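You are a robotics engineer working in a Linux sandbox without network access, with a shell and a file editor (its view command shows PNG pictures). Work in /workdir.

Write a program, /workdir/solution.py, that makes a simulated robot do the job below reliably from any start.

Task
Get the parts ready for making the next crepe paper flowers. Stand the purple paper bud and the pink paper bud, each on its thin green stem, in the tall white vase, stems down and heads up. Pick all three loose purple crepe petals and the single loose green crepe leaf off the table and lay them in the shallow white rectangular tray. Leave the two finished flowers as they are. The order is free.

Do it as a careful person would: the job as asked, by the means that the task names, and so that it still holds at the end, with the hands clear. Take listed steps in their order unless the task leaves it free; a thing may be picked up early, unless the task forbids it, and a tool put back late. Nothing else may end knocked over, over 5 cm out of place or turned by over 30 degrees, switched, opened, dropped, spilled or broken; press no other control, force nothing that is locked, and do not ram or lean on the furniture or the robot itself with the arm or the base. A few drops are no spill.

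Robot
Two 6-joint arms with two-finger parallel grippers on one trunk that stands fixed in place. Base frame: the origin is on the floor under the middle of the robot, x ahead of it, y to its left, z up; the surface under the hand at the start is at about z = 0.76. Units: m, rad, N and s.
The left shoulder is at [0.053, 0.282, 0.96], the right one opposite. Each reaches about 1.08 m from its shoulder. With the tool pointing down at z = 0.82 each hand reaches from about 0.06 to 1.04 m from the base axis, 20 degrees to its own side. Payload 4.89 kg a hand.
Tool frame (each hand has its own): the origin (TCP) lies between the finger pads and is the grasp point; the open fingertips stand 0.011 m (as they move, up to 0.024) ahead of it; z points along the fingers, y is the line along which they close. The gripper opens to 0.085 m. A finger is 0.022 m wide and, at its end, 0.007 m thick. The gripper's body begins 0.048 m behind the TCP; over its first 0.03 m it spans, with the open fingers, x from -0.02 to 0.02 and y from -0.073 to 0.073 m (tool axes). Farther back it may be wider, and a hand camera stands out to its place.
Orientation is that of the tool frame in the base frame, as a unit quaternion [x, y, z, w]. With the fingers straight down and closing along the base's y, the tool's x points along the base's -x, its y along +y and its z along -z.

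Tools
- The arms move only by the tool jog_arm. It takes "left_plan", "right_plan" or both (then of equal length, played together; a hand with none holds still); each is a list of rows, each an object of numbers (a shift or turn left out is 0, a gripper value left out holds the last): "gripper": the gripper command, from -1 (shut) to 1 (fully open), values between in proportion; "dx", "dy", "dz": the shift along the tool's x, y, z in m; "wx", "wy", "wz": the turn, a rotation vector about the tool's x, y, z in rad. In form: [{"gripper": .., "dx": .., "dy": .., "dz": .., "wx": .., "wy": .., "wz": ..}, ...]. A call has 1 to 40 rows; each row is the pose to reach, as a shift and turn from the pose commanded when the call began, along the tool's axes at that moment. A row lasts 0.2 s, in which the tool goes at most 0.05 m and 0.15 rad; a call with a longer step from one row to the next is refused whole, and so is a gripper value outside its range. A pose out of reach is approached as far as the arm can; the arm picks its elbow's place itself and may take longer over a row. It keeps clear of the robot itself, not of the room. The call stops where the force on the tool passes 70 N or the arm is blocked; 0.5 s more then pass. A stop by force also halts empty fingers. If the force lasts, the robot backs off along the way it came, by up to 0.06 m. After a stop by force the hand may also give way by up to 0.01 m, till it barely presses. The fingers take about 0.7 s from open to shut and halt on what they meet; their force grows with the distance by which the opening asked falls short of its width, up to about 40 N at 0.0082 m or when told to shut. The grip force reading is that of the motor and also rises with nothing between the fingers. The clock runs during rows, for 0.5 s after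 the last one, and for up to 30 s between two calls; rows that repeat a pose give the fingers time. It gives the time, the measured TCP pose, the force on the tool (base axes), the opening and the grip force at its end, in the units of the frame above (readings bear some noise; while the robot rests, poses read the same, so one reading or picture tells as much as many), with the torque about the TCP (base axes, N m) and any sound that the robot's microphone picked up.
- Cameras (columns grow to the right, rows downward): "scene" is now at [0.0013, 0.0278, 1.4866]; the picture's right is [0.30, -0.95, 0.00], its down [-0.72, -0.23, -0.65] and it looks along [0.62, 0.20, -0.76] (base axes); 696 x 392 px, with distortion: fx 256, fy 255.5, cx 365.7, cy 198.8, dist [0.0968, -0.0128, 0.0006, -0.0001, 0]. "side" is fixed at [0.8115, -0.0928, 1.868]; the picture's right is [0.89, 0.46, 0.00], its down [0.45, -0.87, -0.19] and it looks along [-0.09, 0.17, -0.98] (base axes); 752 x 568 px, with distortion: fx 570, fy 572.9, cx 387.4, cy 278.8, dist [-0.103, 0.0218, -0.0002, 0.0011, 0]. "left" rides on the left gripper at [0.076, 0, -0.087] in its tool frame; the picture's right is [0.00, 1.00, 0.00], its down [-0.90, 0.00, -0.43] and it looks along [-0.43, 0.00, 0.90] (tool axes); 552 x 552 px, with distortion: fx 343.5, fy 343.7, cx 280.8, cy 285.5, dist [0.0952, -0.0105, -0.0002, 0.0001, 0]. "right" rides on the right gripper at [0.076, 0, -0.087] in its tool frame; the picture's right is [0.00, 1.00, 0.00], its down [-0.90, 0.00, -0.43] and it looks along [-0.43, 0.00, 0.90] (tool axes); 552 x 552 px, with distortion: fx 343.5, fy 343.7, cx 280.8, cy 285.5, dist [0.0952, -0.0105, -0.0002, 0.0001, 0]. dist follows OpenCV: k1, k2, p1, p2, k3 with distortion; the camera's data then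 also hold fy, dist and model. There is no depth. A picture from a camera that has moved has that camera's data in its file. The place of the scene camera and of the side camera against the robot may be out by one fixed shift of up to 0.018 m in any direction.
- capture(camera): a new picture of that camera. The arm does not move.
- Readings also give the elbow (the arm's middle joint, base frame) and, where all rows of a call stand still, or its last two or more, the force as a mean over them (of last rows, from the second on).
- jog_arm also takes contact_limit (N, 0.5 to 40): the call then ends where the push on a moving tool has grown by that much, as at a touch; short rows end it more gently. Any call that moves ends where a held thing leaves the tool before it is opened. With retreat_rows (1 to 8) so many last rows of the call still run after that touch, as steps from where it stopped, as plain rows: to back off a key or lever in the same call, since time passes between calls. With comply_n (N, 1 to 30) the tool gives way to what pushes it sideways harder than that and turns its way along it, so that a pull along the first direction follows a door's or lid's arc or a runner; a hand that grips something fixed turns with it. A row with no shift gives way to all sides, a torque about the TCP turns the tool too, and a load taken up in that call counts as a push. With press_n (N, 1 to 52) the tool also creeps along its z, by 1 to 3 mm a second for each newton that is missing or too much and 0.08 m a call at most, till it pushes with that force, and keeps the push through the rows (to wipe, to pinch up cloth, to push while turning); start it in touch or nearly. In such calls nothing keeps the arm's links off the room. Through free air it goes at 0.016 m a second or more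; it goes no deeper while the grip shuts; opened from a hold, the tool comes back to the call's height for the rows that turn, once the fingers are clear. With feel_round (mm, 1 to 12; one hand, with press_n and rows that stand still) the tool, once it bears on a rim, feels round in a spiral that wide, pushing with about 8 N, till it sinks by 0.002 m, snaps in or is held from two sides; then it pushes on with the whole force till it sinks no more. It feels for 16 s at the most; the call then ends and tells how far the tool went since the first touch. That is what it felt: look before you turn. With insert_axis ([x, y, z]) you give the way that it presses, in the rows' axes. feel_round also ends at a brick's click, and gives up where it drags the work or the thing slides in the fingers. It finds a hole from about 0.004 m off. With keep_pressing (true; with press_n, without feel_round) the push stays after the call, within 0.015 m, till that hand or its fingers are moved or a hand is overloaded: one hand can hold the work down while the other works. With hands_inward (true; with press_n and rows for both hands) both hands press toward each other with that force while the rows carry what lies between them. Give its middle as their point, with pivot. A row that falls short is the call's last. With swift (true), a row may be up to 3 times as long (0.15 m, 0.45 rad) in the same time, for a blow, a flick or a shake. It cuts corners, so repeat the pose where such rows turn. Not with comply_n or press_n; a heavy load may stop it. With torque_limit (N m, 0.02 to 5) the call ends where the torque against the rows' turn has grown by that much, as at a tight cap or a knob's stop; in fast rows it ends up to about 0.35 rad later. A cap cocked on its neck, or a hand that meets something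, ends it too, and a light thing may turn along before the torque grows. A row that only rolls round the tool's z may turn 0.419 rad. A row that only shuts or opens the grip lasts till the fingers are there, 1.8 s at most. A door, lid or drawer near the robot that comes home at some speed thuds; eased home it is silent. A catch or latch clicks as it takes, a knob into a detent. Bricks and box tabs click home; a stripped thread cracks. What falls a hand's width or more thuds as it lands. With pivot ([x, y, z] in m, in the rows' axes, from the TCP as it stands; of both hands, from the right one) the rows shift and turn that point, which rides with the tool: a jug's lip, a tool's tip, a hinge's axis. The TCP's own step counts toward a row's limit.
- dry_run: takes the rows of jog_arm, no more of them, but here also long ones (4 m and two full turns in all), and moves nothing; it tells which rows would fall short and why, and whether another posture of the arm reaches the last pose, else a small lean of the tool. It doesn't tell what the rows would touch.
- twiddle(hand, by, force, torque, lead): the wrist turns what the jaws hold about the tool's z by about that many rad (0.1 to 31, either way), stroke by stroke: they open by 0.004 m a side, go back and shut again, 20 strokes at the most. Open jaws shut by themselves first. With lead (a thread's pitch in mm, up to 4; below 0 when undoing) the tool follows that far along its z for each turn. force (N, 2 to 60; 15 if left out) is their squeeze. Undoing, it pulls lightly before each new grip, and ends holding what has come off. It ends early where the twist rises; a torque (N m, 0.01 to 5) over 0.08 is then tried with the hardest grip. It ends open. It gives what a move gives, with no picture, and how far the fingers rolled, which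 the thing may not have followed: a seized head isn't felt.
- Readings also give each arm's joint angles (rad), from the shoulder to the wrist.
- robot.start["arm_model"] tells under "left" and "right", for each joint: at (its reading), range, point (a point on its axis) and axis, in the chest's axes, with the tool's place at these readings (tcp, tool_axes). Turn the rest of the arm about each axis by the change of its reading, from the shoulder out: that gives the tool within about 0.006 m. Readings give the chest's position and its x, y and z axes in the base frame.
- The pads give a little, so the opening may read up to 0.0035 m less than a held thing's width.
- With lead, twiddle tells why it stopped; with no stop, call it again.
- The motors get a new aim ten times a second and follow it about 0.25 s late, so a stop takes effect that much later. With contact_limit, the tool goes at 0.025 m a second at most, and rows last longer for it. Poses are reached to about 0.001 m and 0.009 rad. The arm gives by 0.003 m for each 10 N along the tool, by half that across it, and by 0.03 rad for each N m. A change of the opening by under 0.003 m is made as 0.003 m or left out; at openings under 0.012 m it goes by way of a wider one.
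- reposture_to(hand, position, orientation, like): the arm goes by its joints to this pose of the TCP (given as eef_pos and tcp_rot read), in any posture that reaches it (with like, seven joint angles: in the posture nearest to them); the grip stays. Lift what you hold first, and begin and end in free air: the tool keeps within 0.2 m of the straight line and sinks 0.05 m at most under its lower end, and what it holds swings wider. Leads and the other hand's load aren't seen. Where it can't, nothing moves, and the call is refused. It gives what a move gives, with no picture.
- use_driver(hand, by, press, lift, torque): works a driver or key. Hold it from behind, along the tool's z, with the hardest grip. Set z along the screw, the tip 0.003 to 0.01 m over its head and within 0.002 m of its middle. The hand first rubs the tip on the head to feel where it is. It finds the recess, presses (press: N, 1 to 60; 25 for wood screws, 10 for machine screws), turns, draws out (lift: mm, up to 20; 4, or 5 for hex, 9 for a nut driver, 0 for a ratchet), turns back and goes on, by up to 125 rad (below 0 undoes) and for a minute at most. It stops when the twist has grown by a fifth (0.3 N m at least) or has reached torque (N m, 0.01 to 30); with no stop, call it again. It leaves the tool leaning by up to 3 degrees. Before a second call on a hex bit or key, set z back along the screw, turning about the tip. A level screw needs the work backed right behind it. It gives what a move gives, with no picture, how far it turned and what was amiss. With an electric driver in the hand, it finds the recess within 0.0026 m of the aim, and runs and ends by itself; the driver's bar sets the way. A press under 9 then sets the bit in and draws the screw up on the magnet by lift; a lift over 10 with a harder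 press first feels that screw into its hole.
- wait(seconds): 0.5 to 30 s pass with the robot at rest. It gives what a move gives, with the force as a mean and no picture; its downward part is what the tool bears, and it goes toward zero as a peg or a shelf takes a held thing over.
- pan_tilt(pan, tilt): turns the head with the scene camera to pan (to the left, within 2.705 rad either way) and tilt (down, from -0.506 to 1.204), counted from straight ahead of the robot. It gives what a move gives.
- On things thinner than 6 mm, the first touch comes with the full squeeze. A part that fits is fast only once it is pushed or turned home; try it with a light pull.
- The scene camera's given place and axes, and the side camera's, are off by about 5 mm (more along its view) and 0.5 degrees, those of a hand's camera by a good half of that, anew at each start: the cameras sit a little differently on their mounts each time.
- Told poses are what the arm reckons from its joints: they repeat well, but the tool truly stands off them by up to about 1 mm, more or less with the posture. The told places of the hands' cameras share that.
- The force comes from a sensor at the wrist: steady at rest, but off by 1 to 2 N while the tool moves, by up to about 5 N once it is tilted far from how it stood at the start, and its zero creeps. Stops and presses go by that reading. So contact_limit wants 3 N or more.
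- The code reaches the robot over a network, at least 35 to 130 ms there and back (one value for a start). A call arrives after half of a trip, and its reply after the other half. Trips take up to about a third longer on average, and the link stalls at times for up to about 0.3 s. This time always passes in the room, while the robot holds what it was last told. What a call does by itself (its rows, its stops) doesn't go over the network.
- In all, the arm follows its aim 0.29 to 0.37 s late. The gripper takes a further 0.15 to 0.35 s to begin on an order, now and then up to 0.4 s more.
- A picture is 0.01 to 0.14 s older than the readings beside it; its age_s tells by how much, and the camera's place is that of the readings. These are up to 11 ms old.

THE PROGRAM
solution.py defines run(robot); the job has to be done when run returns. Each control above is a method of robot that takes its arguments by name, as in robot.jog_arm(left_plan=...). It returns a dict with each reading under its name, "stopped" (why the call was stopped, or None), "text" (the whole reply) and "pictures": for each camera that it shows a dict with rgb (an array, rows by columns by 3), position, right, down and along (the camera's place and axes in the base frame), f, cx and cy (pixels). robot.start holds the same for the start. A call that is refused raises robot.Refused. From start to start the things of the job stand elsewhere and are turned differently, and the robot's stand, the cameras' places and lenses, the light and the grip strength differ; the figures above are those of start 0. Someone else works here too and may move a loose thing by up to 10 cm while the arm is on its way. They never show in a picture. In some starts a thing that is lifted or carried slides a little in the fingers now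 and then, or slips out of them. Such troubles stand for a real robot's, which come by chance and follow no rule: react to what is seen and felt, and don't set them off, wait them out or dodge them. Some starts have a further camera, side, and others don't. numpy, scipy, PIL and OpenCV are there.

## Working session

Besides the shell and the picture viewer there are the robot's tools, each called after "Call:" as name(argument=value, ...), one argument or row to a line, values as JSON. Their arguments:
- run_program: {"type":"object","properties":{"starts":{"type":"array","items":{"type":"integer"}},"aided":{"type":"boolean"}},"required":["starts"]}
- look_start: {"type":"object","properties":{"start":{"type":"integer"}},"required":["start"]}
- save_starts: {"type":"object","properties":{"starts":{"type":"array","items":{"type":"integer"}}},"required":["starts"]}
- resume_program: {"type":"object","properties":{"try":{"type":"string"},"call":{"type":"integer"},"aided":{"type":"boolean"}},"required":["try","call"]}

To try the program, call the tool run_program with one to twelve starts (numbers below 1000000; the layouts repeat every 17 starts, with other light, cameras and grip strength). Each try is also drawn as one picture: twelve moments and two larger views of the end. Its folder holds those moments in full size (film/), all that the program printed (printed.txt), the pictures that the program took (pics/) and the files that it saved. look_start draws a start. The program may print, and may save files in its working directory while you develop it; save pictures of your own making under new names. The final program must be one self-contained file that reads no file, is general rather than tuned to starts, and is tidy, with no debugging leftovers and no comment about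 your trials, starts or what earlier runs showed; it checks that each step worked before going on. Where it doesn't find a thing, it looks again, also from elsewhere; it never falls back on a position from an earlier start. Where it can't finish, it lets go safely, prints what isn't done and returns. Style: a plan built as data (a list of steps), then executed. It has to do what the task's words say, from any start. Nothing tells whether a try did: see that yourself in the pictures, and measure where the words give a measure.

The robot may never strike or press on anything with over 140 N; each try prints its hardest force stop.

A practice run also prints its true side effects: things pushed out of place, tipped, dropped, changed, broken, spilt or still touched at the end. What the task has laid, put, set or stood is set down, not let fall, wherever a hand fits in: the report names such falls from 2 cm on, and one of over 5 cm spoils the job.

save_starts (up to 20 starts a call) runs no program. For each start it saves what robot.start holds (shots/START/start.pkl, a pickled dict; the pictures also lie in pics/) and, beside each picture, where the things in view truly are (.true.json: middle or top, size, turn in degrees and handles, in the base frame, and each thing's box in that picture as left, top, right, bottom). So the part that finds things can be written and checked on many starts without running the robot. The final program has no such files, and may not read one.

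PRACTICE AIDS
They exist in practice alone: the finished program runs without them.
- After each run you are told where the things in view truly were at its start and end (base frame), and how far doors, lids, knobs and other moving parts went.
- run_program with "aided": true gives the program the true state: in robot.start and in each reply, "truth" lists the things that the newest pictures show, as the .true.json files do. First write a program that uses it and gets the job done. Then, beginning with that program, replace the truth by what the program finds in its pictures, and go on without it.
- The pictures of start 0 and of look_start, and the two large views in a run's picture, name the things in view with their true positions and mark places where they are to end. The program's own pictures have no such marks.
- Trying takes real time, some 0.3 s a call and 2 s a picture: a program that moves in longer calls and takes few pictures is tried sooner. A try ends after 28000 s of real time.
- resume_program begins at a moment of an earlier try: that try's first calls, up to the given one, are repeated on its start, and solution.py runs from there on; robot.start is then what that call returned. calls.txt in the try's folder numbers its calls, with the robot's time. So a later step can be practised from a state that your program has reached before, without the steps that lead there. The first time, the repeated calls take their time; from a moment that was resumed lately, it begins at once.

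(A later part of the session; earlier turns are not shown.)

```bash
cd /workdir && ls && wc -l src/* && cat src/a_head.py src/b_see.py
```

```text
build.sh
dev
mont.py
ov.py
pics
runs
shots
solution.py
src
start0
  232 src/a_head.py
  464 src/b_see.py
  243 src/c_move.py
  655 src/d_job.py
 1594 total
"""Lay the loose crepe petals and the leaf in the tray, and stand both paper buds in the vase.

Paper pieces are pinched at the very end, so that they are not crushed. A piece that lies too
near to something else is first slid clear under the fingertips. A bud is picked up by its stem,
passed to the other hand, which holds it just below the head, and lowered into the vase.
Everything is found with the two hand cameras, and looked at again just before it is used.

Units are m and rad, in the robot's base frame. A pose is a 4 x 4 matrix.
"""
from collections import Counter, namedtuple
from itertools import product

import cv2
import numpy as np
from scipy.ndimage import map_coordinates
from scipy.spatial.distance import cdist
from scipy.spatial.transform import Rotation

Step = namedtuple("Step", "action thing")

PREPARATION = [
    Step("true_up_camera", "left"),
    Step("true_up_camera", "right"),
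]
PLAN = [
    Step("lay_in_tray", "leaf"),
    Step("lay_in_tray", "petal"),
    Step("lay_in_tray", "petal"),
    Step("lay_in_tray", "petal"),
    Step("stand_in_vase", "purple bud"),
    Step("stand_in_vase", "pink bud"),
]
TRIES_PER_STEP, ROUNDS, LOOKS, PUSHES = 4, 3, 5, 3

# The table and the things on it. Heights count from the table top.
TABLE = 0.76
FLAT_HEIGHT, CLUTTER_HEIGHT = 0.022, 0.075
SHELF_FRONT, SHELF_BOTTOM, TRUNK_RADIUS = 0.92, 1.32, 0.14
VASE_HEIGHTS = np.array([0.0, 0.02, 0.06, 0.10, 0.12, 0.14, 0.16, 0.175, 0.19])
VASE_RADII = np.array([0.035, 0.039, 0.043, 0.047, 0.0465, 0.041, 0.034, 0.030, 0.031])
VASE_MOUTH, VASE_FLOOR, VASE_HEIGHT = 0.026, 0.007, 0.19
TRAY_HALF = np.array([0.085, 0.0625])
TRAY_FLOOR, TRAY_HEIGHT = 0.004, 0.022
STEM_LENGTH, HEAD_MIDDLE, BUD_LENGTH = 0.19, 0.2155, 0.247
STEM_RADIUS, HEAD_RADIUS = 0.0022, 0.0125
HEAD_STATIONS = np.array([0.198, 0.209, 0.222, 0.234, 0.242])
HEAD_RADII = np.array([0.007, 0.0135, 0.0115, 0.008, 0.004])
MOVED_AT_MOST = 0.12

# A paper piece: its colour and size; the ends to pinch, the better one first, each with how much of it
# goes between the fingers; how far from them lies the point that is put on its place in the tray;
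# and these places: the shifts along the tray, and the turns against the tray that fit there.
Paper = namedtuple("Paper", "colour length width area bites middle shifts turns")
TIP, FOOT = 1, -1
PAPERS = {
    "petal": Paper("purple", 0.088, 0.047, 0.0027, {FOOT: 0.005, TIP: 0.0095},
                   0.042, (-0.036, 0.036, 0.0), (1.57, 1.3, 1.84, 1.0, 2.14)),
    "leaf": Paper("green", 0.160, 0.038, 0.0040, {TIP: 0.024, FOOT: 0.018},
                  0.064, (0.0,), (0.58, -0.58)),
}
BUDS = {"purple bud": "purple", "pink bud": "pink"}

# The hands.
HANDS = ("left", "right")
OTHER = {"left": "right", "right": "left"}
SIDE = {"left": 1, "right": -1}
WIDE, AROUND_TIP, OFF_TIP, AROUND_STEM, OFF_STEM, FINGERS_TOGETHER = 0.085, 0.036, 0.02, 0.014, 0.013, 0.014
FINGER_REACH, FINGER_HALF, FINGER_THICKNESS = 0.024, 0.011, 0.007
PINCH_IN_TOOL = np.array([FINGER_HALF, 0.0, 0.014])
CAMERA_IN_TOOL = np.array([0.076, 0.0, -0.087])
APPROACH, HOVER = 0.105, 0.038
SPARE_REACH = 0.08
LIGHT_TOUCH, PRESS, SNAG = 3, 4, 10

# The spots on the table that the hands look at to find things, the last ones only if need be.
SURVEY = [("left", 0.50, 0.2), ("right", 0.50, -0.3), ("left", 0.85, 0.15), ("right", 0.85, -0.3)]
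SEARCH = [("left", 0.72, -0.05), ("left", 0.95, -0.05), ("left", 0.70, 0.42),
          ("right", 0.42, -0.05), ("right", 0.92, -0.1), ("right", 0.65, -0.55)]

UP = np.array([0.0, 0.0, 1.0])


class Failed(Exception):
    """A step did not work; the message tells what was seen or felt."""


class Missing(Failed):
    """A thing was not found, though the whole table was searched."""


# ---------------------------------------------------------------- geometry

def norm(v):
    return np.linalg.norm(v, axis=-1)


def unit(v):
    v = np.asarray(v, float)
    return v / np.maximum(norm(v), 1e-9)[..., None]


def dot(a, b):
    return np.sum(a * b, axis=-1)


def level(v):
    """The horizontal part of a vector."""
    return v * np.array([1.0, 1.0, 0.0])


def span(v):
    """The horizontal length of a vector."""
    return norm(level(v))


def angle_between(a, b):
    return np.arccos(np.clip(dot(a, b), -1, 1))


def heading(angle):
    return np.stack([np.cos(angle), np.sin(angle), np.zeros_like(angle)], axis=-1)


def bearing(v):
    return np.arctan2(v[..., 1], v[..., 0])


def compass(count):
    """So many bearings, evenly all round."""
    return np.arange(count) * 2 * np.pi / count


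def at_height(point, z):
    return level(point) + z * UP


def turned(v, axis, angle):
    return Rotation.from_rotvec(unit(axis) * angle).apply(v)


def either_way(*values):
    """The values with both signs, in the order given."""
    return [sign * v for v in values for sign in ((1, -1) if v else (1,))]


def grid(*axes):
    return np.stack(np.meshgrid(*axes, indexing="ij"), axis=-1).reshape(-1, len(axes))


def steps(reach, step):
    count = int(round(reach / step))
    return np.arange(-count, count + 1) * step


def pose(point, x, z):
    """The pose at a point with this z axis and its x axis as near as can be to the given one."""
    point, x, z = np.broadcast_arrays(point, x, unit(z))
    x = unit(x - z * dot(x, z)[..., None])
    matrix = np.zeros(z.shape[:-1] + (4, 4))
    matrix[..., :3, :] = np.stack([x, np.cross(z, x), z, point], axis=-1)
    matrix[..., 3, 3] = 1.0
    return matrix


def origin(matrix):
    return matrix[..., :3, 3]


def shifted(matrix, shift):
    moved = matrix.copy()
    moved[..., :3, 3] += shift
    return moved


def backed_off(matrix, distance):
    """A tool pose, drawn back along the fingers."""
    return shifted(matrix, -distance * matrix[..., :3, 2])


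def placed(matrix, points):
    """Points given in the frame of a pose (or of many), in the base frame."""
    return points @ np.swapaxes(matrix[..., :3, :3], -1, -2) + origin(matrix)[..., None, :]


def between(start, goal, pace, via=(), long_way=False):
    """Poses that lead from one pose to another, in steps that fit the rows of a move."""
    corners = np.array([origin(start), *via, origin(goal)])
    lengths = np.concatenate([[0.0], np.cumsum(norm(np.diff(corners, axis=0)))])
    change = start[:3, :3].T @ goal[:3, :3]
    swing = unit(np.cross(UP, change[:, 2])) * angle_between(UP, change[:, 2])
    roll = bearing(Rotation.from_rotvec(-swing).apply(change[:, 0]))
    roll -= long_way * np.sign(roll) * 2 * np.pi
    count = int(max(lengths[-1] / pace, np.hypot(norm(swing), roll) / 0.13)) + 1
    parts = np.arange(1, count + 1) / count
    turns = Rotation.from_rotvec(np.outer(parts, swing)) * Rotation.from_rotvec(np.outer(parts * roll, UP))
    axes = start[:3, :3] @ turns.as_matrix()
    points = np.stack([np.interp(parts * lengths[-1], lengths, c) for c in corners.T], axis=-1)
    return pose(points, axes[..., 0], axes[..., 2])


def balls(points, radius):
    """Points with a radius added as their fourth number."""
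    return np.concatenate([points, np.broadcast_to(radius, points.shape[:-1])[..., None]], axis=-1)


def balls_in(matrix, spheres):
    """Balls given in the frame of a pose (or of many), in the base frame."""
    return balls(placed(matrix, spheres[:, :3]), spheres[:, 3])


def apart(spheres, others):
    """How far each ball stays from the nearest of the others."""
    gaps = (cdist(spheres[..., :3].reshape(-1, 3), others[:, :3]) - others[:, 3]).min(axis=1)
    return gaps.reshape(spheres.shape[:-1]) - spheres[..., 3]


def past_corner(aside, above):
    """The distance from an upright body, given how far a point is beside it and above it."""
    return np.where(np.minimum(aside, above) > 0, np.hypot(aside, above), np.maximum(aside, above))


def cheapest(costs, room, need):
    """The index of the cheapest choice that has the room it needs; spare room counts as a gain."""
    costs = np.where(room >= need, costs - 60 * np.minimum(room, need + 0.012), np.inf)
    return int(np.argmin(costs)) if np.isfinite(costs).any() else None


def finger_reach(opening):
    """How far the fingertips stand ahead of the grasp point."""
    return FINGER_REACH - 0.013 * (opening / WIDE) ** 3


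# ---------------------------------------------------------------- seeing

Tray = namedtuple("Tray", "middle yaw")
Piece = namedtuple("Piece", "middle axis length width outline")
Bud = namedtuple("Bud", "end axis")


def on_bud(bud, along):
    """The point of a bud that lies so far from the free end of its stem."""
    return bud.end + np.multiply.outer(along, bud.axis)


def bud_in(matrix, bud):
    """A bud given in the frame of a pose, in the base frame."""
    return Bud(placed(matrix, bud.end)[0], matrix[:3, :3] @ bud.axis)


def grip_at(along, pitch, depth):
    """A bud in the tool frame, held at this point of its stem by fingers that slant toward the stem's end."""
    axis = -heading(pitch)[..., [0, 2, 1]]
    return Bud(np.multiply.outer(depth, UP) - np.asarray(along)[..., None] * axis, axis)


def held_at(grip):
    """How far from the end of its stem a bud passes between the fingers."""
    return -grip.end[0] / grip.axis[0]


def whitest(rgb):
    """The colour, from 0 to 1, of the whitest things in a picture that are not overexposed."""
    pixels = cv2.resize(np.asarray(rgb, np.float32), None, fx=0.25, fy=0.25, interpolation=cv2.INTER_AREA) / 255
    pixels = pixels[pixels.max(axis=2) < 0.97]
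    return np.maximum(np.median(pixels[np.argsort(pixels.min(axis=1))[-150:]], axis=0), 0.5)


class Picture:
    """A picture of a hand camera, sorted by colour, with the camera's geometry."""

    def __init__(self, data, opening, in_the_way):
        self.eye = np.array(data["position"], float)
        self.axes = np.array([data["right"], data["down"], data["along"]], float)
        self.focal = np.array([data["f"], data.get("fy", data["f"])], float)
        self.centre = np.array([data["cx"], data["cy"]], float)
        self.dist = np.array(data.get("dist", np.zeros(5)), float)
        rgb = cv2.GaussianBlur(np.asarray(data["rgb"], np.float32) / 255, (0, 0), 0.7)
        hue, saturation, value = cv2.split(cv2.cvtColor(rgb, cv2.COLOR_RGB2HSV))
        chroma = saturation * value
        self.masks = {
            "purple": (hue > 255) & (hue < 317) & ((saturation < 0.7) | (hue < 297)) & (chroma > 0.2),
            "pink": (hue > 319) & (saturation > 0.33) & (chroma > 0.25),
            "green": (hue > 62) & (hue < 135) & (saturation > 0.3) & (chroma > 0.13),
            "white": (saturation < 0.25) & (value > 0.62),
            "coloured": (saturation > 0.36) & (value > 0.2) & ((hue < 150) | (hue > 250)),
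        }
        self.grey = rgb.min(axis=2)
        self.neutral = ((saturation < 0.3) & (value > 0.3)).astype(np.float32)
        self.seen = ~self._own_hand(opening)
        self.clear = self.seen & ~self.behind(in_the_way)

    def _own_hand(self, opening):
        """The pixels that the camera's own gripper covers."""
        half, tip = opening / 2, finger_reach(opening)
        pad = grid([-0.012, 0.012], [half - 0.001, half + 0.009], [tip + 0.002, tip - 0.04])
        link = np.vstack([grid([-0.018, 0.018], [half - 0.001, half + 0.027], [tip - 0.036]),
                          grid([-0.02, 0.02], [min(half, 0.03) - 0.001, 0.075], [-0.052])])
        palm = grid([-0.02, 0.02], [0.0, 0.075], [-0.052])
        tool_to_camera = np.array([[0, 1, 0], [-0.903, 0, -0.43], [-0.43, 0, 0.903]])
        mask = np.zeros(self.grey.shape, np.uint8)
        for part, side in product((pad, link, palm), (1, -1)):
            local = (part * [1, side, 1] - CAMERA_IN_TOOL) @ tool_to_camera.T
            corners = local[:, :2] / local[:, 2:] * self.focal + self.centre
            cv2.fillConvexPoly(mask, cv2.convexHull(corners.astype(np.int32)), 1)
        return cv2.dilate(mask, np.ones((15, 15), np.uint8)) > 0

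    def project(self, points):
        """The pixels of points (far outside the picture if out of view), and their depths."""
        local = (points - self.eye) @ self.axes.T
        depth = local[..., 2]
        xy = local[..., :2] / np.maximum(depth, 1e-3)[..., None]
        r2 = np.minimum(dot(xy, xy), 2.5)[..., None]
        return xy * (1 + self.dist[0] * r2 + self.dist[1] * r2 ** 2) * self.focal + self.centre, depth

    def lift(self, pixels, height):
        """Where the rays of pixels pass this height over the table."""
        bent = (np.asarray(pixels, float) - self.centre) / self.focal
        xy = bent
        for _ in range(6):
            r2 = dot(xy, xy)[..., None]
            xy = bent / (1 + self.dist[0] * r2 + self.dist[1] * r2 ** 2)
        rays = xy @ self.axes[:2] + self.axes[2]
        return self.eye + rays * (TABLE + height - self.eye[2]) / rays[..., 2:]

    def sample(self, image, points):
        """The values of an image at the places of points; 0 outside the picture."""
        pixels, _ = self.project(points)
        return map_coordinates(np.asarray(image, np.float32), [pixels[..., 1], pixels[..., 0]], order=1)

    def depth_in(self, mask, points):
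        """How far inside a mask points seem to lie; below 0 outside of it."""
        mask = mask.astype(np.uint8)
        inside = cv2.distanceTransform(mask, cv2.DIST_L2, 5) - cv2.distanceTransform(1 - mask, cv2.DIST_L2, 5)
        return self.sample(inside, points) * self.project(points)[1] / self.focal[0]

    def outlines(self, mask):
        contours, _ = cv2.findContours(mask.astype(np.uint8), cv2.RETR_EXTERNAL, cv2.CHAIN_APPROX_NONE)
        return [c[:, 0].astype(float) for c in contours if len(c) >= 12]

    def behind(self, spheres):
        """The pixels that balls cover."""
        mask = np.zeros(self.grey.shape, np.uint8)
        for pixel, depth, radius in zip(*self.project(spheres[:, :3]), spheres[:, 3]):
            if depth > 1.2 * radius:
                size = 1.2 * radius / depth * self.focal[0] + 2
                cv2.circle(mask, (int(pixel[0]), int(pixel[1])), int(size), 1, -1)
        return mask > 0

    def covered_by(self, loops, grow=0):
        """The pixels inside the hull of each set of points."""
        mask = np.zeros(self.grey.shape, np.uint8)
        for loop in loops:
            pixels, depth = self.project(loop)
            if depth.min() > 0.02:
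                cv2.fillConvexPoly(mask, cv2.convexHull(np.rint(pixels).astype(np.int32)), 1)
        return cv2.dilate(mask, np.ones((2 * grow + 1,) * 2, np.uint8)) > 0


def shape_of(outline):
    """Area, centroid and long axis of a closed, level outline."""
    m = cv2.moments(((outline - outline[0])[:, :2] * 1000).astype(np.float32))
    area = max(m["m00"], 1e-6)
    centroid = outline[0] + np.array([m["m10"], m["m01"], 0.0]) / area / 1000
    return area * 1e-6, centroid, heading(0.5 * np.arctan2(2 * m["mu11"], m["mu20"] - m["mu02"]))
< truncated lines 381-429 >
...one]
        flanks = np.maximum(picture.sample(green, lines + 0.008 * aside), picture.sample(green, lines - 0.008 * aside))
        shown = np.maximum(picture.sample(picture.seen, lines).sum(axis=1), 0.5 * len(stem))
        scores = (picture.sample(green, lines) * (1 - flanks)).sum(axis=1) / shown - 0.3 * np.abs(np.sin(angles))
        k = np.argmax(scores)
        if scores[k] > 0.4:
            head, end = picture.project(head + offsets[k] * aside[k] + np.outer([0.0, HEAD_MIDDLE], down[k]))[0]
            head, end = picture.lift(head, 0.011), picture.lift(end, STEM_RADIUS)
            found.append(Bud(head - HEAD_MIDDLE * unit(head - end), unit(head - end)))
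    return found


def outline_of(thing):
    """Points round a piece, or along a bud."""
    return thing.outline if isinstance(thing, Piece) else on_bud(thing, np.linspace(0, BUD_LENGTH, 9))


def middle_of(thing):
    return thing.middle if isinstance(thing, Piece) else on_bud(thing, BUD_LENGTH / 2)


def find_held_piece(picture, kind, tool, before):
    """The angle by which the piece between the fingers points off the tool's x; None if none is there.

    Other pieces may show behind it, so the midline that is nearest to the angle it had before is taken.
    """
    angles, radii = steps(1.3, 0.02), np.arange(0.006, 0.72 * PAPERS[kind].length, 0.002)
    spokes = placed(tool, PINCH_IN_TOOL + heading(angles)[:, None] * radii[:, None])
    inside = picture.depth_in(picture.masks[PAPERS[kind].colour], spokes)
    if inside[:, (radii > 0.012) & (radii < 0.035)].max(axis=0).min() <= 0:
        return None
    midline = np.clip(inside, 0, np.minimum(0.4 * radii, 0.012)) @ radii
    return angles[np.argmax(midline / midline.max() - 0.4 * np.abs(angles - before))]


def find_held_bud(picture, kind, tool, expected):
    """The grip on a bud that fits a picture best, in the tool frame; None if no head of its colour is there."""
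    def misfit(mask, points, radii, cap):
        lacking = radii - picture.depth_in(mask, placed(tool, points))
        shown = picture.sample(picture.seen, placed(tool, points)) > 0.5
        return np.where(shown, np.minimum(np.maximum(lacking, -0.4 * lacking), cap), 0.7 * cap).mean(axis=1)

    size = int(0.005 * picture.focal[0] / norm(origin(tool) - picture.eye)) * 2 + 1
    thin_green = cv2.morphologyEx(picture.masks["green"].astype(np.uint8), cv2.MORPH_TOPHAT, np.ones((size, size)))
    colour = picture.masks[BUDS[kind]]
    stem = np.linspace(0.01, STEM_LENGTH - 0.01, 36) - held_at(expected)
    choices = grid(np.arange(0.02, STEM_LENGTH + 0.005, 0.005), steps(1.52, 0.04), 0.012 + steps(0.02, 0.005))
    for cap, step in ((0.008, 0.002), (0.005, 0.001), (0.004, 0.0)):
        ends, axes = (values[:, None] for values in grip_at(*choices.T))
        heads = ends + HEAD_STATIONS[:, None] * axes
        costs = (misfit(colour, heads, HEAD_RADII, 0.015) + 0.004 * np.abs(choices[:, 0] - held_at(expected))
                 + misfit(thin_green, ends + (choices[:, :1] + stem)[..., None] * axes, STEM_RADIUS, cap))
        k = np.argmin(costs)
        best, choices = choices[k], choices[k] + step * grid(steps(4, 1), steps(24, 4), steps(3, 1))
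    return grip_at(*best) if picture.sample(colour, placed(tool, heads[k])).mean() > 0.5 else None


def find_head(pictures, kind, vase):
    """Where the head of a bud stands over the vase's mouth, counted from its foot; the pictures must agree."""
    places = grid(steps(0.045, 0.003), steps(0.045, 0.003), VASE_FLOOR + HEAD_MIDDLE + steps(0.009, 0.003))
    points = vase + places[:, None] + np.outer(steps(0.012, 0.006), UP)
    hits = sum(p.sample(p.masks[BUDS[kind]] & p.seen, points).mean(axis=1) for p in pictures)
    cover = hits / np.maximum(sum(p.sample(p.clear, points).mean(axis=1) for p in pictures), 2)
    return places[cover > 0.93 * cover.max()].mean(axis=0) if cover.max() > 0.78 else None


def vase_rings(middle, count=24):
    """Circles round the vase at the heights of its profile."""
    ring = heading(np.linspace(0, 2 * np.pi, count, endpoint=False))
    return middle + VASE_HEIGHTS[:, None, None] * UP + VASE_RADII[:, None, None] * ring


def vase_edge(picture, places):
    """Points on the vase with outward directions, and which of them lie on its outline."""
    points = vase_rings(np.zeros(3)).reshape(-1, 3) + at_height(places, TABLE)[:, None]
    outward = unit(level(vase_rings(np.zeros(3)).reshape(-1, 3)))
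    rays = points - picture.eye
    on_outline = np.ones(points.shape[:2], bool)
    for height, radius in zip(VASE_HEIGHTS, VASE_RADII):
        crossing = picture.eye + rays * ((TABLE + height - picture.eye[2]) / rays[..., 2])[..., None]
        on_outline &= span(crossing - places[:, None]) > radius - 0.0008
    return points, outward, on_outline


def tray_rim(tray, inset=0.0):
    """Points along the tray's rim, and their outward directions."""
    sides = np.linspace(-0.8, 0.8, 12)
    local = np.vstack([grid([-1, 1], sides), grid(sides, [-1, 1])])
    outward = np.where(np.abs(local) == 1, local, 0.0)
    basis = np.stack([heading(tray.yaw), heading(tray.yaw + np.pi / 2)], axis=-2)
    middle = at_height(tray.middle, TABLE + TRAY_HEIGHT)[..., None, :]
    return middle + (local * TRAY_HALF - inset * outward) @ basis, outward @ basis


def tray_edge(picture, places):
    points, outward = tray_rim(Tray(places, places[:, 2]))
    return points, outward, np.ones(points.shape[:2], bool)


def edge_match(pictures, edge, places, band):
    """How well white meets dark along a thing's outline at each place, and how much of it shows."""
    total, shown = np.zeros(len(places)), np.zeros(len(places))
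    for picture in pictures:
        points, outward, on_outline = edge(picture, places)
        inner, outer = points - band * outward, points + band * outward
        weight = on_outline * picture.sample(picture.clear, outer) / on_outline.sum(axis=1, keepdims=True)
        step = picture.sample(picture.grey, inner) - picture.sample(picture.grey, outer)
        total += (weight * np.tanh(step / 0.15) * picture.sample(picture.neutral, inner)).sum(axis=1)
        shown += weight.sum(axis=1)
    return total / (shown + 0.15), shown


def fit_edge(pictures, edge, places, turn_step):
    """The best of the places (x, y, yaw) for a white thing, refined; None if none fits."""
    if not len(places):
        return None
    scores, _ = edge_match(pictures, edge, places, 0.007)
    best, best_score = None, 0.45
    for _ in range(3):
        place = places[np.argmax(scores)]
        scores[span(places - place) < 0.04] = -1
        for step, band in ((0.003, 0.004), (0.001, 0.0025)):
            turns = steps(3, 1) * step * turn_step if turn_step else [0.0]
            near = place + grid(steps(3 * step, step), steps(3 * step, step), turns)
            fine, _ = edge_match(pictures, edge, near, band)
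            place = near[np.argmax(fine)]
        if fine.max() > best_score:
            best, best_score = place, fine.max()
    return best


def where_shown(pictures, places, offsets, mask_of):
    """The places at which a mask holds at these offsets, in most of the pictures that show them."""
    points = at_height(places, TABLE)[:, None] + offsets
    hits = sum(p.sample(mask_of(p) & p.clear, points).sum(axis=1) for p in pictures)
    shown = sum(p.sample(p.clear, points).sum(axis=1) for p in pictures)
    return places[(shown > 0.15 * len(offsets)) & (hits > 0.6 * shown)]


def search_area(near):
    """Places a centimetre apart: round a point, or all over the reachable part of the table."""
    if near is None:
        return grid(np.arange(0.25, 1.12, 0.01), np.arange(-0.75, 0.65, 0.01), [0.0])
    return level(near) + grid(steps(MOVED_AT_MOST, 0.01), steps(MOVED_AT_MOST, 0.01), [0.0])


def find_vase(pictures, near=None):
    """The middle of the vase's foot."""
    body = vase_rings(np.zeros(3), 6)[[1, 3, 5]].reshape(-1, 3) * [0.85, 0.85, 1]
    places = where_shown(pictures, search_area(near), body, lambda p: (p.neutral > 0) & (p.grey > 0.42))
    place = fit_edge(pictures, vase_edge, places, 0)
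    return None if place is None else at_height(place, TABLE)


def find_tray(pictures, before=None):
    """The tray: anywhere, or near to where it was before and with its ends told apart as they were."""
    floor = grid(steps(0.04, 0.02), steps(0.04, 0.02), [TRAY_HEIGHT])
    places = where_shown(pictures, search_area(before and before.middle), floor,
                         lambda p: p.masks["white"] | p.masks["purple"] | p.masks["green"])
    places = where_shown(pictures, places, floor * [1.2, 1.2, 1],
                         lambda p: cv2.dilate(p.masks["white"].astype(np.uint8), np.ones((41, 41))) > 0)
    yaw = before.yaw if before else 0.0
    places = (places[:, None] + np.outer(yaw + steps(np.pi / 2, np.pi / 20), UP)).reshape(-1, 3)
    place = fit_edge(pictures, tray_edge, places, 10)
    return None if place is None else Tray(at_height(place, TABLE), place[2])


def tray_stays(picture, tray):
    """Whether the part of the rim that a close picture shows is where it was."""
    inner, outer = tray_rim(tray, 0.009)[0], tray_rim(tray, -0.009)[0]
    bare = picture.clear & ~picture.masks["purple"] & ~picture.masks["green"]
    shown = picture.sample(bare, inner) * picture.sample(bare, outer)
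    brighter = picture.sample(picture.grey, inner) > picture.sample(picture.grey, outer) + 0.1
    return shown @ brighter > 0.8 * max(shown.sum(), 8)


def beyond_rim(tray, points):
    """How far points lie outside of the tray's rim; below 0 within it."""
    local = (points - tray.middle) @ heading(tray.yaw + np.array([0, np.pi / 2])).T
    return np.max(np.abs(local) - TRAY_HALF, axis=-1)


def mainly_in(tray, outline):
    return np.median(beyond_rim(tray, outline)) < 0


def find_overhang(picture, tray):
    """The point of the pieces in the tray that juts out farthest over its rim; None if none does."""
    outlines = [picture.lift(pixels, TRAY_HEIGHT) for paper in PAPERS.values()
                for pixels in picture.outlines(picture.masks[paper.colour] & picture.seen)]
    points = np.vstack([tray.middle] + [outline for outline in outlines if mainly_in(tray, outline)])
    beyond = beyond_rim(tray, points)
    return points[np.argmax(beyond)] if beyond.max() > 0.004 else None


class Clutter:
    """What a picture from above shows round a thing: flat things, and bulky ones such as the flowers."""

    def __init__(self, picture, tray, own_outline=None):
        self.picture = picture
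        things = picture.masks["coloured"] | picture.masks["white"]
        if own_outline is not None:
            things &= ~picture.covered_by([own_outline], 3)
        flat = picture.covered_by([tray_rim(tray, -0.012)[0]] + [p.outline for p in find_pieces(picture, "leaf")], 3)
        flat |= picture.masks["purple"]
        bulky = cv2.morphologyEx((things & ~flat).astype(np.uint8), cv2.MORPH_OPEN, np.ones((13, 13), np.uint8))
        bulky = (cv2.dilate(bulky, np.ones((25, 25), np.uint8)) > 0) & things & ~flat
        self.layers = [(cv2.distanceTransform((~mask).astype(np.uint8), cv2.DIST_L2, 5), height)
                       for mask, height in ((things, FLAT_HEIGHT), (bulky, CLUTTER_HEIGHT))]

    def room(self, spheres):
        """How far each ball stays from these things."""
        centres, gaps = spheres[..., :3], []
        pixels, depth = self.picture.project(centres)
        for distances, height in self.layers:
            aside = map_coordinates(distances, [pixels[..., 1], pixels[..., 0]], order=1, mode="nearest")
            gaps.append(past_corner(aside * depth / self.picture.focal[0], centres[..., 2] - TABLE - height))
        return np.min(gaps, axis=0) - spheres[..., 3]


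class Scene:
    """What is known of the table: the vase, the buds in it, the tray and the loose things."""

    def __init__(self):
        self.vase = self.tray = None
        self.heads, self.loose = {}, {}

    def read(self, pictures):
        """Find everything anew. What more pictures show comes first."""
        self.vase = find_vase(pictures)
        self.tray = (self.tray and find_tray(pictures, self.tray)) or find_tray(pictures)
        for kind in (*PAPERS, *BUDS):
            sightings = [thing for picture in pictures for thing in self.loose_in(picture, kind)]
            middles = np.array([middle_of(thing) for thing in sightings]).reshape(-1, 3)
            same = cdist(middles, middles) < 0.03
            order = np.argsort(-same.sum(axis=1), kind="stable")
            self.loose[kind] = [sightings[k] for k in order if not same[k, :k].any()]
        self.heads = {kind: head for kind, head in self.heads.items() if not self.loose[kind]}
        if self.vase is not None:
            self.read_heads(pictures, [kind for kind in BUDS if not self.loose[kind]])

    def read_heads(self, pictures, kinds):
        for kind in kinds:
            head = find_head(pictures, kind, self.vase)
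            if head is not None:
                self.heads[kind] = head

    def shows(self, kind):
        return kind in self.heads or bool(self.loose[kind])

    def loose_in(self, picture, kind):
        """The things of a kind that a picture shows on the table, not in the tray or the vase."""
        if kind in BUDS:
            return find_lying_buds(picture, kind)
        pieces = find_pieces(picture, kind)
        if self.tray is not None:
            pieces = [piece for piece in pieces if not mainly_in(self.tray, piece.outline)]
        if self.vase is not None:
            to_heads = self.vase + (VASE_FLOOR + HEAD_MIDDLE) * UP - picture.eye
            pieces = [piece for piece in pieces if norm(np.cross(to_heads, unit(piece.middle - picture.eye))) > 0.045]
        return pieces

    def follow_vase(self, picture):
        """Keep track of the vase, if a picture shows most of it."""
        found = None if self.vase is None else find_vase([picture], self.vase)
        if found is not None and edge_match([picture], vase_edge, found[None], 0.004)[1][0] > 0.6:
            self.vase = found

    def room(self, spheres, slack=0.0):
        """How far each ball stays from the shelf, the trunk, the vase and its buds. Slack allows for a moved vase."""
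        centres = spheres[..., :3]
        shelf = SHELF_FRONT if self.vase is None else max(SHELF_FRONT, self.vase[0] - 0.03)
        gaps = [np.maximum(shelf - centres[..., 0], SHELF_BOTTOM - centres[..., 2]), span(centres) - TRUNK_RADIUS]
        height = centres[..., 2] - TABLE
        above = height - (VASE_FLOOR + BUD_LENGTH if slack and self.heads else VASE_HEIGHT)
        if self.vase is None:
            gaps.append(above)
        else:
            aside = span(centres - self.vase) - np.interp(height, VASE_HEIGHTS, VASE_RADII) - slack
            gaps.append(past_corner(aside, above))
            gaps += [norm(centres - self.vase - head) - 0.025 for head in self.heads.values()]
        return np.min(gaps, axis=0) - spheres[..., 3]
```

```bash
cd /workdir && sed -n 140,205p src/b_see.py; cat src/c_move.py
```

```text
        area, centroid, axis = shape_of(outline)
        along, across = (outline - centroid) @ axis, (outline - centroid) @ np.cross(UP, axis)
        length, width = np.ptp(along), np.ptp(across)
        if not (0.85 < length / paper.length < 1.15 and 0.4 < width / paper.width < 1.3
                and 0.4 < area / paper.area < 1.3 and area > 0.5 * length * width):
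            continue
        halo = outline + 0.006 * unit(outline - centroid)
        if picture.sample(picture.seen, halo).min() < 0.5 or picture.sample(picture.masks["pink"], halo).mean() > 0.2:
            continue
        middle = at_height(centroid + axis * (along.max() + along.min()) / 2, TABLE)
        front, back = (np.ptp(across[way > way.max() - 0.004]) for way in (along, -along))
        found.append(Piece(middle, axis if front > back else -axis, length, width, outline))
    return found


def end_of(piece, inward):
    """The end of a piece from which it runs this way."""
    along = piece.outline @ inward
    return at_height(piece.outline[along < along.min() + 0.002].mean(axis=0) - 0.001 * inward, TABLE)


def lies_still(picture, kind, piece):
    """Whether a picture shows a piece in the place where it was."""
    inner = piece.middle + 0.7 * (piece.outline - piece.middle)
    covered = picture.sample(picture.masks[PAPERS[kind].colour] & picture.seen, inner).mean()
    return covered > 0.7 * max(picture.sample(picture.seen, inner).mean(), 0.4)


def find_lying_buds(picture, kind):
    """The buds of this kind on the table: a head of its colour on a green line."""
    green = cv2.GaussianBlur(picture.masks["green"].astype(np.float32), (0, 0), 1.0)
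    stem = np.linspace(0.03, HEAD_MIDDLE - 0.005, 40)
    angles, offsets = grid(np.add.outer([0, np.pi], steps(0.5, 0.006)).ravel(), steps(0.004, 0.001)).T
    found = []
    for pixels in picture.outlines(picture.masks[BUDS[kind]] & picture.seen):
        outline = picture.lift(pixels, 0.009)
        area, head, long_axis = shape_of(outline)
        if not (0.0005 < area < 0.0019 and 0.04 < np.ptp(outline @ long_axis) < 0.075 and picture.project(head)[1] > 0):
            continue
        down = heading(bearing(long_axis) + angles)
        aside = np.cross(UP, down)[:, None]
        lines = head + offsets[:, None, None] * aside + stem[:, None] * down[:, None]
        flanks = np.maximum(picture.sample(green, lines + 0.008 * aside), picture.sample(green, lines - 0.008 * aside))
        shown = np.maximum(picture.sample(picture.seen, lines).sum(axis=1), 0.5 * len(stem))
        scores = (picture.sample(green, lines) * (1 - flanks)).sum(axis=1) / shown - 0.3 * np.abs(np.sin(angles))
        k = np.argmax(scores)
        if scores[k] > 0.4:
            head, end = picture.project(head + offsets[k] * aside[k] + np.outer([0.0, HEAD_MIDDLE], down[k]))[0]
            head, end = picture.lift(head, 0.011), picture.lift(end, STEM_RADIUS)
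            found.append(Bud(head - HEAD_MIDDLE * unit(head - end), unit(head - end)))
    return found


def outline_of(thing):
    """Points round a piece, or along a bud."""
    return thing.outline if isinstance(thing, Piece) else on_bud(thing, np.linspace(0, BUD_LENGTH, 9))


def middle_of(thing):
    return thing.middle if isinstance(thing, Piece) else on_bud(thing, BUD_LENGTH / 2)


def find_held_piece(picture, kind, tool, before):
    """The angle by which the piece between the fingers points off the tool's x; None if none is there.

    Other pieces may show behind it, so the midline that is nearest to the angle it had before is taken.
# ---------------------------------------------------------------- moving

# What a hand holds, and how: for a bud, the bud in the tool frame; for a piece, its angle against the tool's x.
Load = namedtuple("Load", "kind grip")


def hand_balls(opening):
    """Balls that cover a gripper and its camera, in the tool frame."""
    half, tip = opening / 2, finger_reach(opening)
    pad = balls(grid([-0.006, 0.006], [half + 0.003], tip - np.array([0.006, 0.016, 0.026])), 0.006)
    links = [[0, half + 0.012, tip - 0.044, 0.016], [0, half / 2 + 0.031, -0.044, 0.018],
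             [0, half / 4 + 0.043, -0.067, 0.021], [0, 0.015, -0.068, 0.022]]
    body = [[0, 0, -0.095, 0.034], [-0.036, 0, -0.097, 0.027], [0.045, 0, -0.1, 0.025], [0.078, 0, -0.095, 0.028]]
    shaft = balls(grid([0.0], [0.0], [-0.125, -0.155, -0.19]), 0.042)
    finger = np.vstack([pad, links])
    return np.vstack([finger, finger * [1, -1, 1, 1], body, shaft])


def load_balls(load):
    """Balls that cover what a hand holds, in the tool frame."""
    if load is None:
        return np.zeros((0, 4))
    if load.kind in PAPERS:
        along = np.arange(0.015, PAPERS[load.kind].length - 0.02, 0.012)
        return balls(PINCH_IN_TOOL + np.outer(along, heading(load.grip)), 0.017)
    return np.vstack([balls(on_bud(load.grip, np.arange(0, STEM_LENGTH, 0.015)), STEM_RADIUS),
                      balls(on_bud(load.grip, HEAD_MIDDLE + steps(0.018, 0.018)), HEAD_RADIUS)])


class Arm:
    """The links of one arm, elbow up, with their lengths taken from the robot's own model."""

    def __init__(self, model, chest):
        points, normal = np.array(model["point"]) + chest, np.array(model["axis"][1])
        pointing = np.array(model["tool_axes"][2])
        self.base = at_height(points[0], points[1, 2])
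        self.offsets = (points - self.base) @ normal
        flat = points - np.outer(self.offsets, normal)
        self.upper, self.fore = norm(flat[3] - flat[1]), norm(flat[4] - flat[3])
        self.wrist = (points[6] - points[5]) @ unit(np.cross(pointing, normal))
        self.tool = (np.array(model["tcp"]) + chest - points[5]) @ pointing

    def links(self, poses):
        """Balls that cover the forearm and wrist at tool poses, and how far each pose is from the arm's limits."""
        pointing = poses[:, :3, 2]
        hub = origin(poses) - self.tool * pointing
        out = span(hub - self.base)
        swing = bearing(hub - self.base) - np.arcsin(np.clip(self.offsets[5] / out, -1, 1))
        ahead, normal = heading(swing), heading(swing + np.pi / 2)
        link = unit(np.cross(pointing, normal))
        wrist = hub - self.wrist * link
        far, high = dot(wrist - self.base, ahead), wrist[:, 2] - self.base[2]
        cosine = (far ** 2 + high ** 2 - self.upper ** 2 - self.fore ** 2) / (2 * self.upper * self.fore)
        bend = np.arccos(np.clip(cosine, -1, 1))
        lean = np.arctan2(far, high) - np.arctan2(self.fore * np.sin(bend), self.upper + self.fore * np.cos(bend))
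        droop = np.arctan2(dot(link, ahead), link[:, 2])
        to_limits = np.min([bend - 0.2, 2.68 - bend, droop + 0.38, 2.23 - droop, 4 * (out - 0.25),
                            2.96 - lean - bend + droop, 1.2 - np.arcsin(np.abs(dot(pointing, normal)) * 0.9999),
                            angle_between(poses[:, :3, 0], link) - 0.11], axis=0)
        elbow = self.base + self.upper * (np.sin(lean)[:, None] * ahead + np.cos(lean)[:, None] * UP)
        fore_end = wrist + (self.offsets[4] - self.offsets[5]) * normal
        forearm = [elbow + part * (fore_end - elbow) for part in np.linspace(0, 1, 6)]
        return balls(np.stack([hub, wrist, (wrist + fore_end) / 2, *forearm], axis=1), 0.062), to_limits


class Rig:
    """The two arms with their cameras: moves that are checked before and after."""

    def __init__(self, robot, scene):
        self.robot, self.scene, self.reading = robot, scene, robot.start
        chest = np.array(robot.start["chest position"])
        self.arms = {hand: Arm(robot.start["arm_model"][hand], chest) for hand in HANDS}
        self.loads = dict.fromkeys(HANDS)
        self.camera_errors = {hand: np.zeros(3) for hand in HANDS}
        self.whites = {hand: whitest(robot.start["pictures"][hand]["rgb"]) for hand in HANDS}

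    def pose(self, hand):
        axes = Rotation.from_quat(self.reading[hand + "_tcp_rot"]).as_matrix()
        return pose(np.array(self.reading[hand + "_eef_pos"]), axes[:, 0], axes[:, 2])

    def is_at(self, hand, goal):
        off = np.abs(self.pose(hand) - goal)
        return origin(off).max() < 0.004 and off.max() < 0.02

    def opening(self, hand):
        return self.reading[hand + "_finger_gap"]

    def body(self, hand, poses, opening=None):
        """Balls that cover an arm, its hand and its load at each pose, and how far that is from the arm's limits."""
        opening = self.opening(hand) if opening is None else opening
        local = np.vstack([hand_balls(opening), load_balls(self.loads[hand])])
        links, to_limits = self.arms[hand].links(poses)
        return np.concatenate([balls_in(poses, local), links], axis=1), to_limits

    def body_now(self, hand):
        return self.body(hand, self.pose(hand)[None])[0][0]

    def room(self, hand, poses, opening=None, clutter=None, slack=0.0, alone=False, spare=SPARE_REACH):
        """How far an arm stays from everything else at each pose; -1 where it is out of reach."""
        spheres, to_limits = self.body(hand, poses, opening)
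        gaps = self.scene.room(spheres, slack)
        if slack:
            gaps[spheres[..., 2] - spheres[..., 3] < TABLE + CLUTTER_HEIGHT] = -1
        if clutter is not None:
            gaps = np.minimum(gaps, clutter.room(spheres))
        if not alone:
            gaps = np.minimum(gaps, apart(spheres, self.body_now(OTHER[hand])))
        return np.where(to_limits > spare, gaps.min(axis=1), -1)

    def room_in_passing(self, hand, poses, opening=None, slack=0.0):
        return self.room(hand, poses, opening, slack=slack, spare=0.0)

    def room_to_approach(self, hand, poses, opening=None, clutter=None):
        """The least room on the way to each pose, along the fingers."""
        return np.min([self.room(hand, backed_off(poses, part * APPROACH), opening, clutter, alone=True)
                       for part in (0, 0.3, 0.6, 1)], axis=0)

    def twist(self, hand, poses):
        """How far each pose has the camera turned from the side of the arm's own base."""
        return angle_between(poses[:, :3, 0], unit(level(self.arms[hand].base - origin(poses))))

    def see(self, hand):
        """A new picture, corrected for the camera's place, and for its colour cast by the whitest it has seen."""
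        tool, load = self.pose(hand), load_balls(self.loads[hand])
        data = dict(self.robot.capture(camera=hand)["pictures"][hand])
        self.whites[hand] = max(self.whites[hand], whitest(data["rgb"]), key=min)
        data["rgb"] = data["rgb"] * (0.92 / self.whites[hand])
        data["position"] = data["position"] + tool[:3, :3] @ self.camera_errors[hand]
        in_the_way = np.vstack([self.body_now(OTHER[hand]), balls_in(tool, load)])
        return Picture(data, self.opening(hand), in_the_way)

    def jog(self, hand, rows, **options):
        self.reading = self.robot.jog_arm(**{hand + "_plan": rows}, **options)
        return self.reading["stopped"]

    def follow(self, hand, poses, opening=None, **options):
        """Lead a hand through poses. Returns why the robot stopped early, if it did."""
        jaws = {} if opening is None else {"gripper": 2 * opening / WIDE - 1}
        for first in range(0, len(poses), 22):
            local = np.linalg.inv(self.pose(hand)) @ poses[first:first + 22]
            numbers = np.hstack([origin(local), Rotation.from_matrix(local[:, :3, :3]).as_rotvec()])
            rows = [dict(zip(("dx", "dy", "dz", "wx", "wy", "wz"), row), **jaws) for row in numbers.tolist()]
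            if self.jog(hand, rows, **options):
                return self.reading["stopped"]
        return None

    def pass_through(self, hand, poses, opening=None, **options):
        stopped = self.follow(hand, poses, opening, **options)
        if stopped or norm(origin(self.pose(hand)) - origin(poses[-1])) > 0.012:
            raise Failed(f"the {hand} hand did not get to its place ({stopped or 'it fell short'})")

    def move(self, hand, goal, opening=None, pace=0.025, **options):
        """Go straight to a pose."""
        self.pass_through(hand, between(self.pose(hand), goal, pace), opening, **options)

    def feel(self, hand, goal):
        """Go slowly toward a pose, up to a light touch. Returns how far is left to go."""
        self.follow(hand, between(self.pose(hand), goal, 0.0045), contact_limit=LIGHT_TOUCH)
        return norm(origin(self.pose(hand)) - origin(goal))

    def set_jaws(self, hand, opening, stages=1, **options):
        widths = np.linspace(min(self.opening(hand), WIDE), opening, stages + 1)[1:]
        self.jog(hand, [{"gripper": 2 * width / WIDE - 1} for width in widths.tolist()], **options)

    def way_out(self, hand, start, height, opening):
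        """A pose in free air, at least so high, that a short straight move from a pose leads to.

        What is inside something, as a stem is in the vase, only goes straight up.
        """
        need = min(self.room_in_passing(hand, start[None], opening)[0], 0.02) - 0.004
        rise = max(height - start[2, 3], 0.0) * UP
        aside = np.vstack([np.zeros(3)] + [far * heading(compass(8)) for far in (0.06, 0.12, 0.18) if need > -0.01])
        ends = shifted(np.repeat(start[None], len(aside), axis=0), rise + aside)
        for end in ends[self.room_in_passing(hand, ends, opening, slack=0.1) > 0.02]:
            if self.room_in_passing(hand, between(start, end, 0.02), opening).min() >= need:
                return end
        return None

    def routes(self, hand, goal, opening):
        """Ways to a pose that may be free, each as three legs: out, across and in."""
        start, pace = self.pose(hand), 0.035 if self.loads[hand] else 0.045
        for height in TABLE + np.array([0.12, 0.24, 0.32, 0.42, 0.5]):
            first, last = (self.way_out(hand, end, height, opening) for end in (start, goal))
            if first is None or last is None:
                continue
            halfway = (origin(first) + origin(last)) / 2
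            vias = [()] + [[halfway + far * way] for far in (0.1, 0.2) for way in heading(compass(6))]
            for via, long_way in product(vias, (False, True)):
                across = between(first, last, pace, via, long_way)
                yield between(start, first, pace), across, between(last, goal, pace)

    def travel(self, hand, goal, opening=None):
        """Go to a pose by the shortest free way; with a load, if possible by one that keeps off the vase's mouth."""
        def cost(legs):
            rows = sum(map(len, legs))
            if self.loads[hand] is None or self.scene.vase is None:
                return rows
            from_vase = span(origin(legs[1]) - self.scene.vase)
            return rows + 100 * (from_vase.min() < min(0.12, from_vase[0], from_vase[-1]) - 0.01)

        widest = max(self.opening(hand), opening or 0.0)
        if self.is_at(hand, goal) and opening is None:
            return
        if self.room_in_passing(hand, goal[None], opening)[0] < 0:
            raise Failed(f"the {hand} hand has no room where it is to go")
        for legs in sorted(self.routes(hand, goal, widest), key=cost):
            if self.room_in_passing(hand, legs[1], widest, slack=0.1).min() > 0.018:
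                for leg in legs:
                    if len(leg) > 1 or not self.is_at(hand, leg[0]):
                        self.pass_through(hand, leg, opening)
                return
        raise Failed(f"the {hand} hand has no free way")

    def park(self, hand):
        self.travel(hand, pose([0.42, 0.5 * SIDE[hand], TABLE + 0.46], [-1.0, 0.0, 0.0], -UP))

    def look(self, hand, targets, sights, rolls=(0.0,), aside=0.0):
        """Take a picture of points, along a line of sight that is free, within reach and near to the first.

        The hand is rolled about that line by one of the rolls. With aside, the points lie to one side in the picture.
        """
        middle = (targets.min(axis=0) + targets.max(axis=0)) / 2
        sights, rolls = np.repeat(sights, len(rolls), axis=0), np.tile(rolls, len(sights))
        eyes = middle - sights
        poses = (pose(eyes, unit(level(self.arms[hand].base - middle)) - UP, sights)
                 @ pose(np.zeros(3), heading(rolls), 0.17 * heading(rolls) - aside * heading(rolls + np.pi / 2) + UP))
        poses = shifted(poses, -poses[:, :3, :3] @ CAMERA_IN_TOOL)
        eyes = eyes[:, None, None]
        rays = balls(eyes + np.linspace(0.4, 0.96, 24)[:, None, None] * (targets - eyes), 0.006)
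        blocked = np.minimum(self.scene.room(rays), apart(rays, self.body_now(OTHER[hand]))).min(axis=1) < 0
        costs = 5 * norm(sights - sights[0]) / norm(sights[0]) + 0.3 * np.abs(rolls) + 20 * blocked.mean(axis=1)
        opening = None if self.loads[hand] else WIDE
        k = cheapest(costs, self.room(hand, poses, opening), 0.025)
        if k is None:
            raise Failed(f"the {hand} hand has no place to look from")
        self.travel(hand, poses[k], opening)
        return self.see(hand)

    def look_down(self, hand, targets, distance, rolls=(0.0,), aside=0.0):
        tilted = [np.tan(tilt) * heading(compass(8)) - UP for tilt in (0.12, 0.24, 0.36, 0.5)]
        return self.look(hand, targets, distance * unit(np.vstack([-UP, *tilted])), rolls, aside)
```

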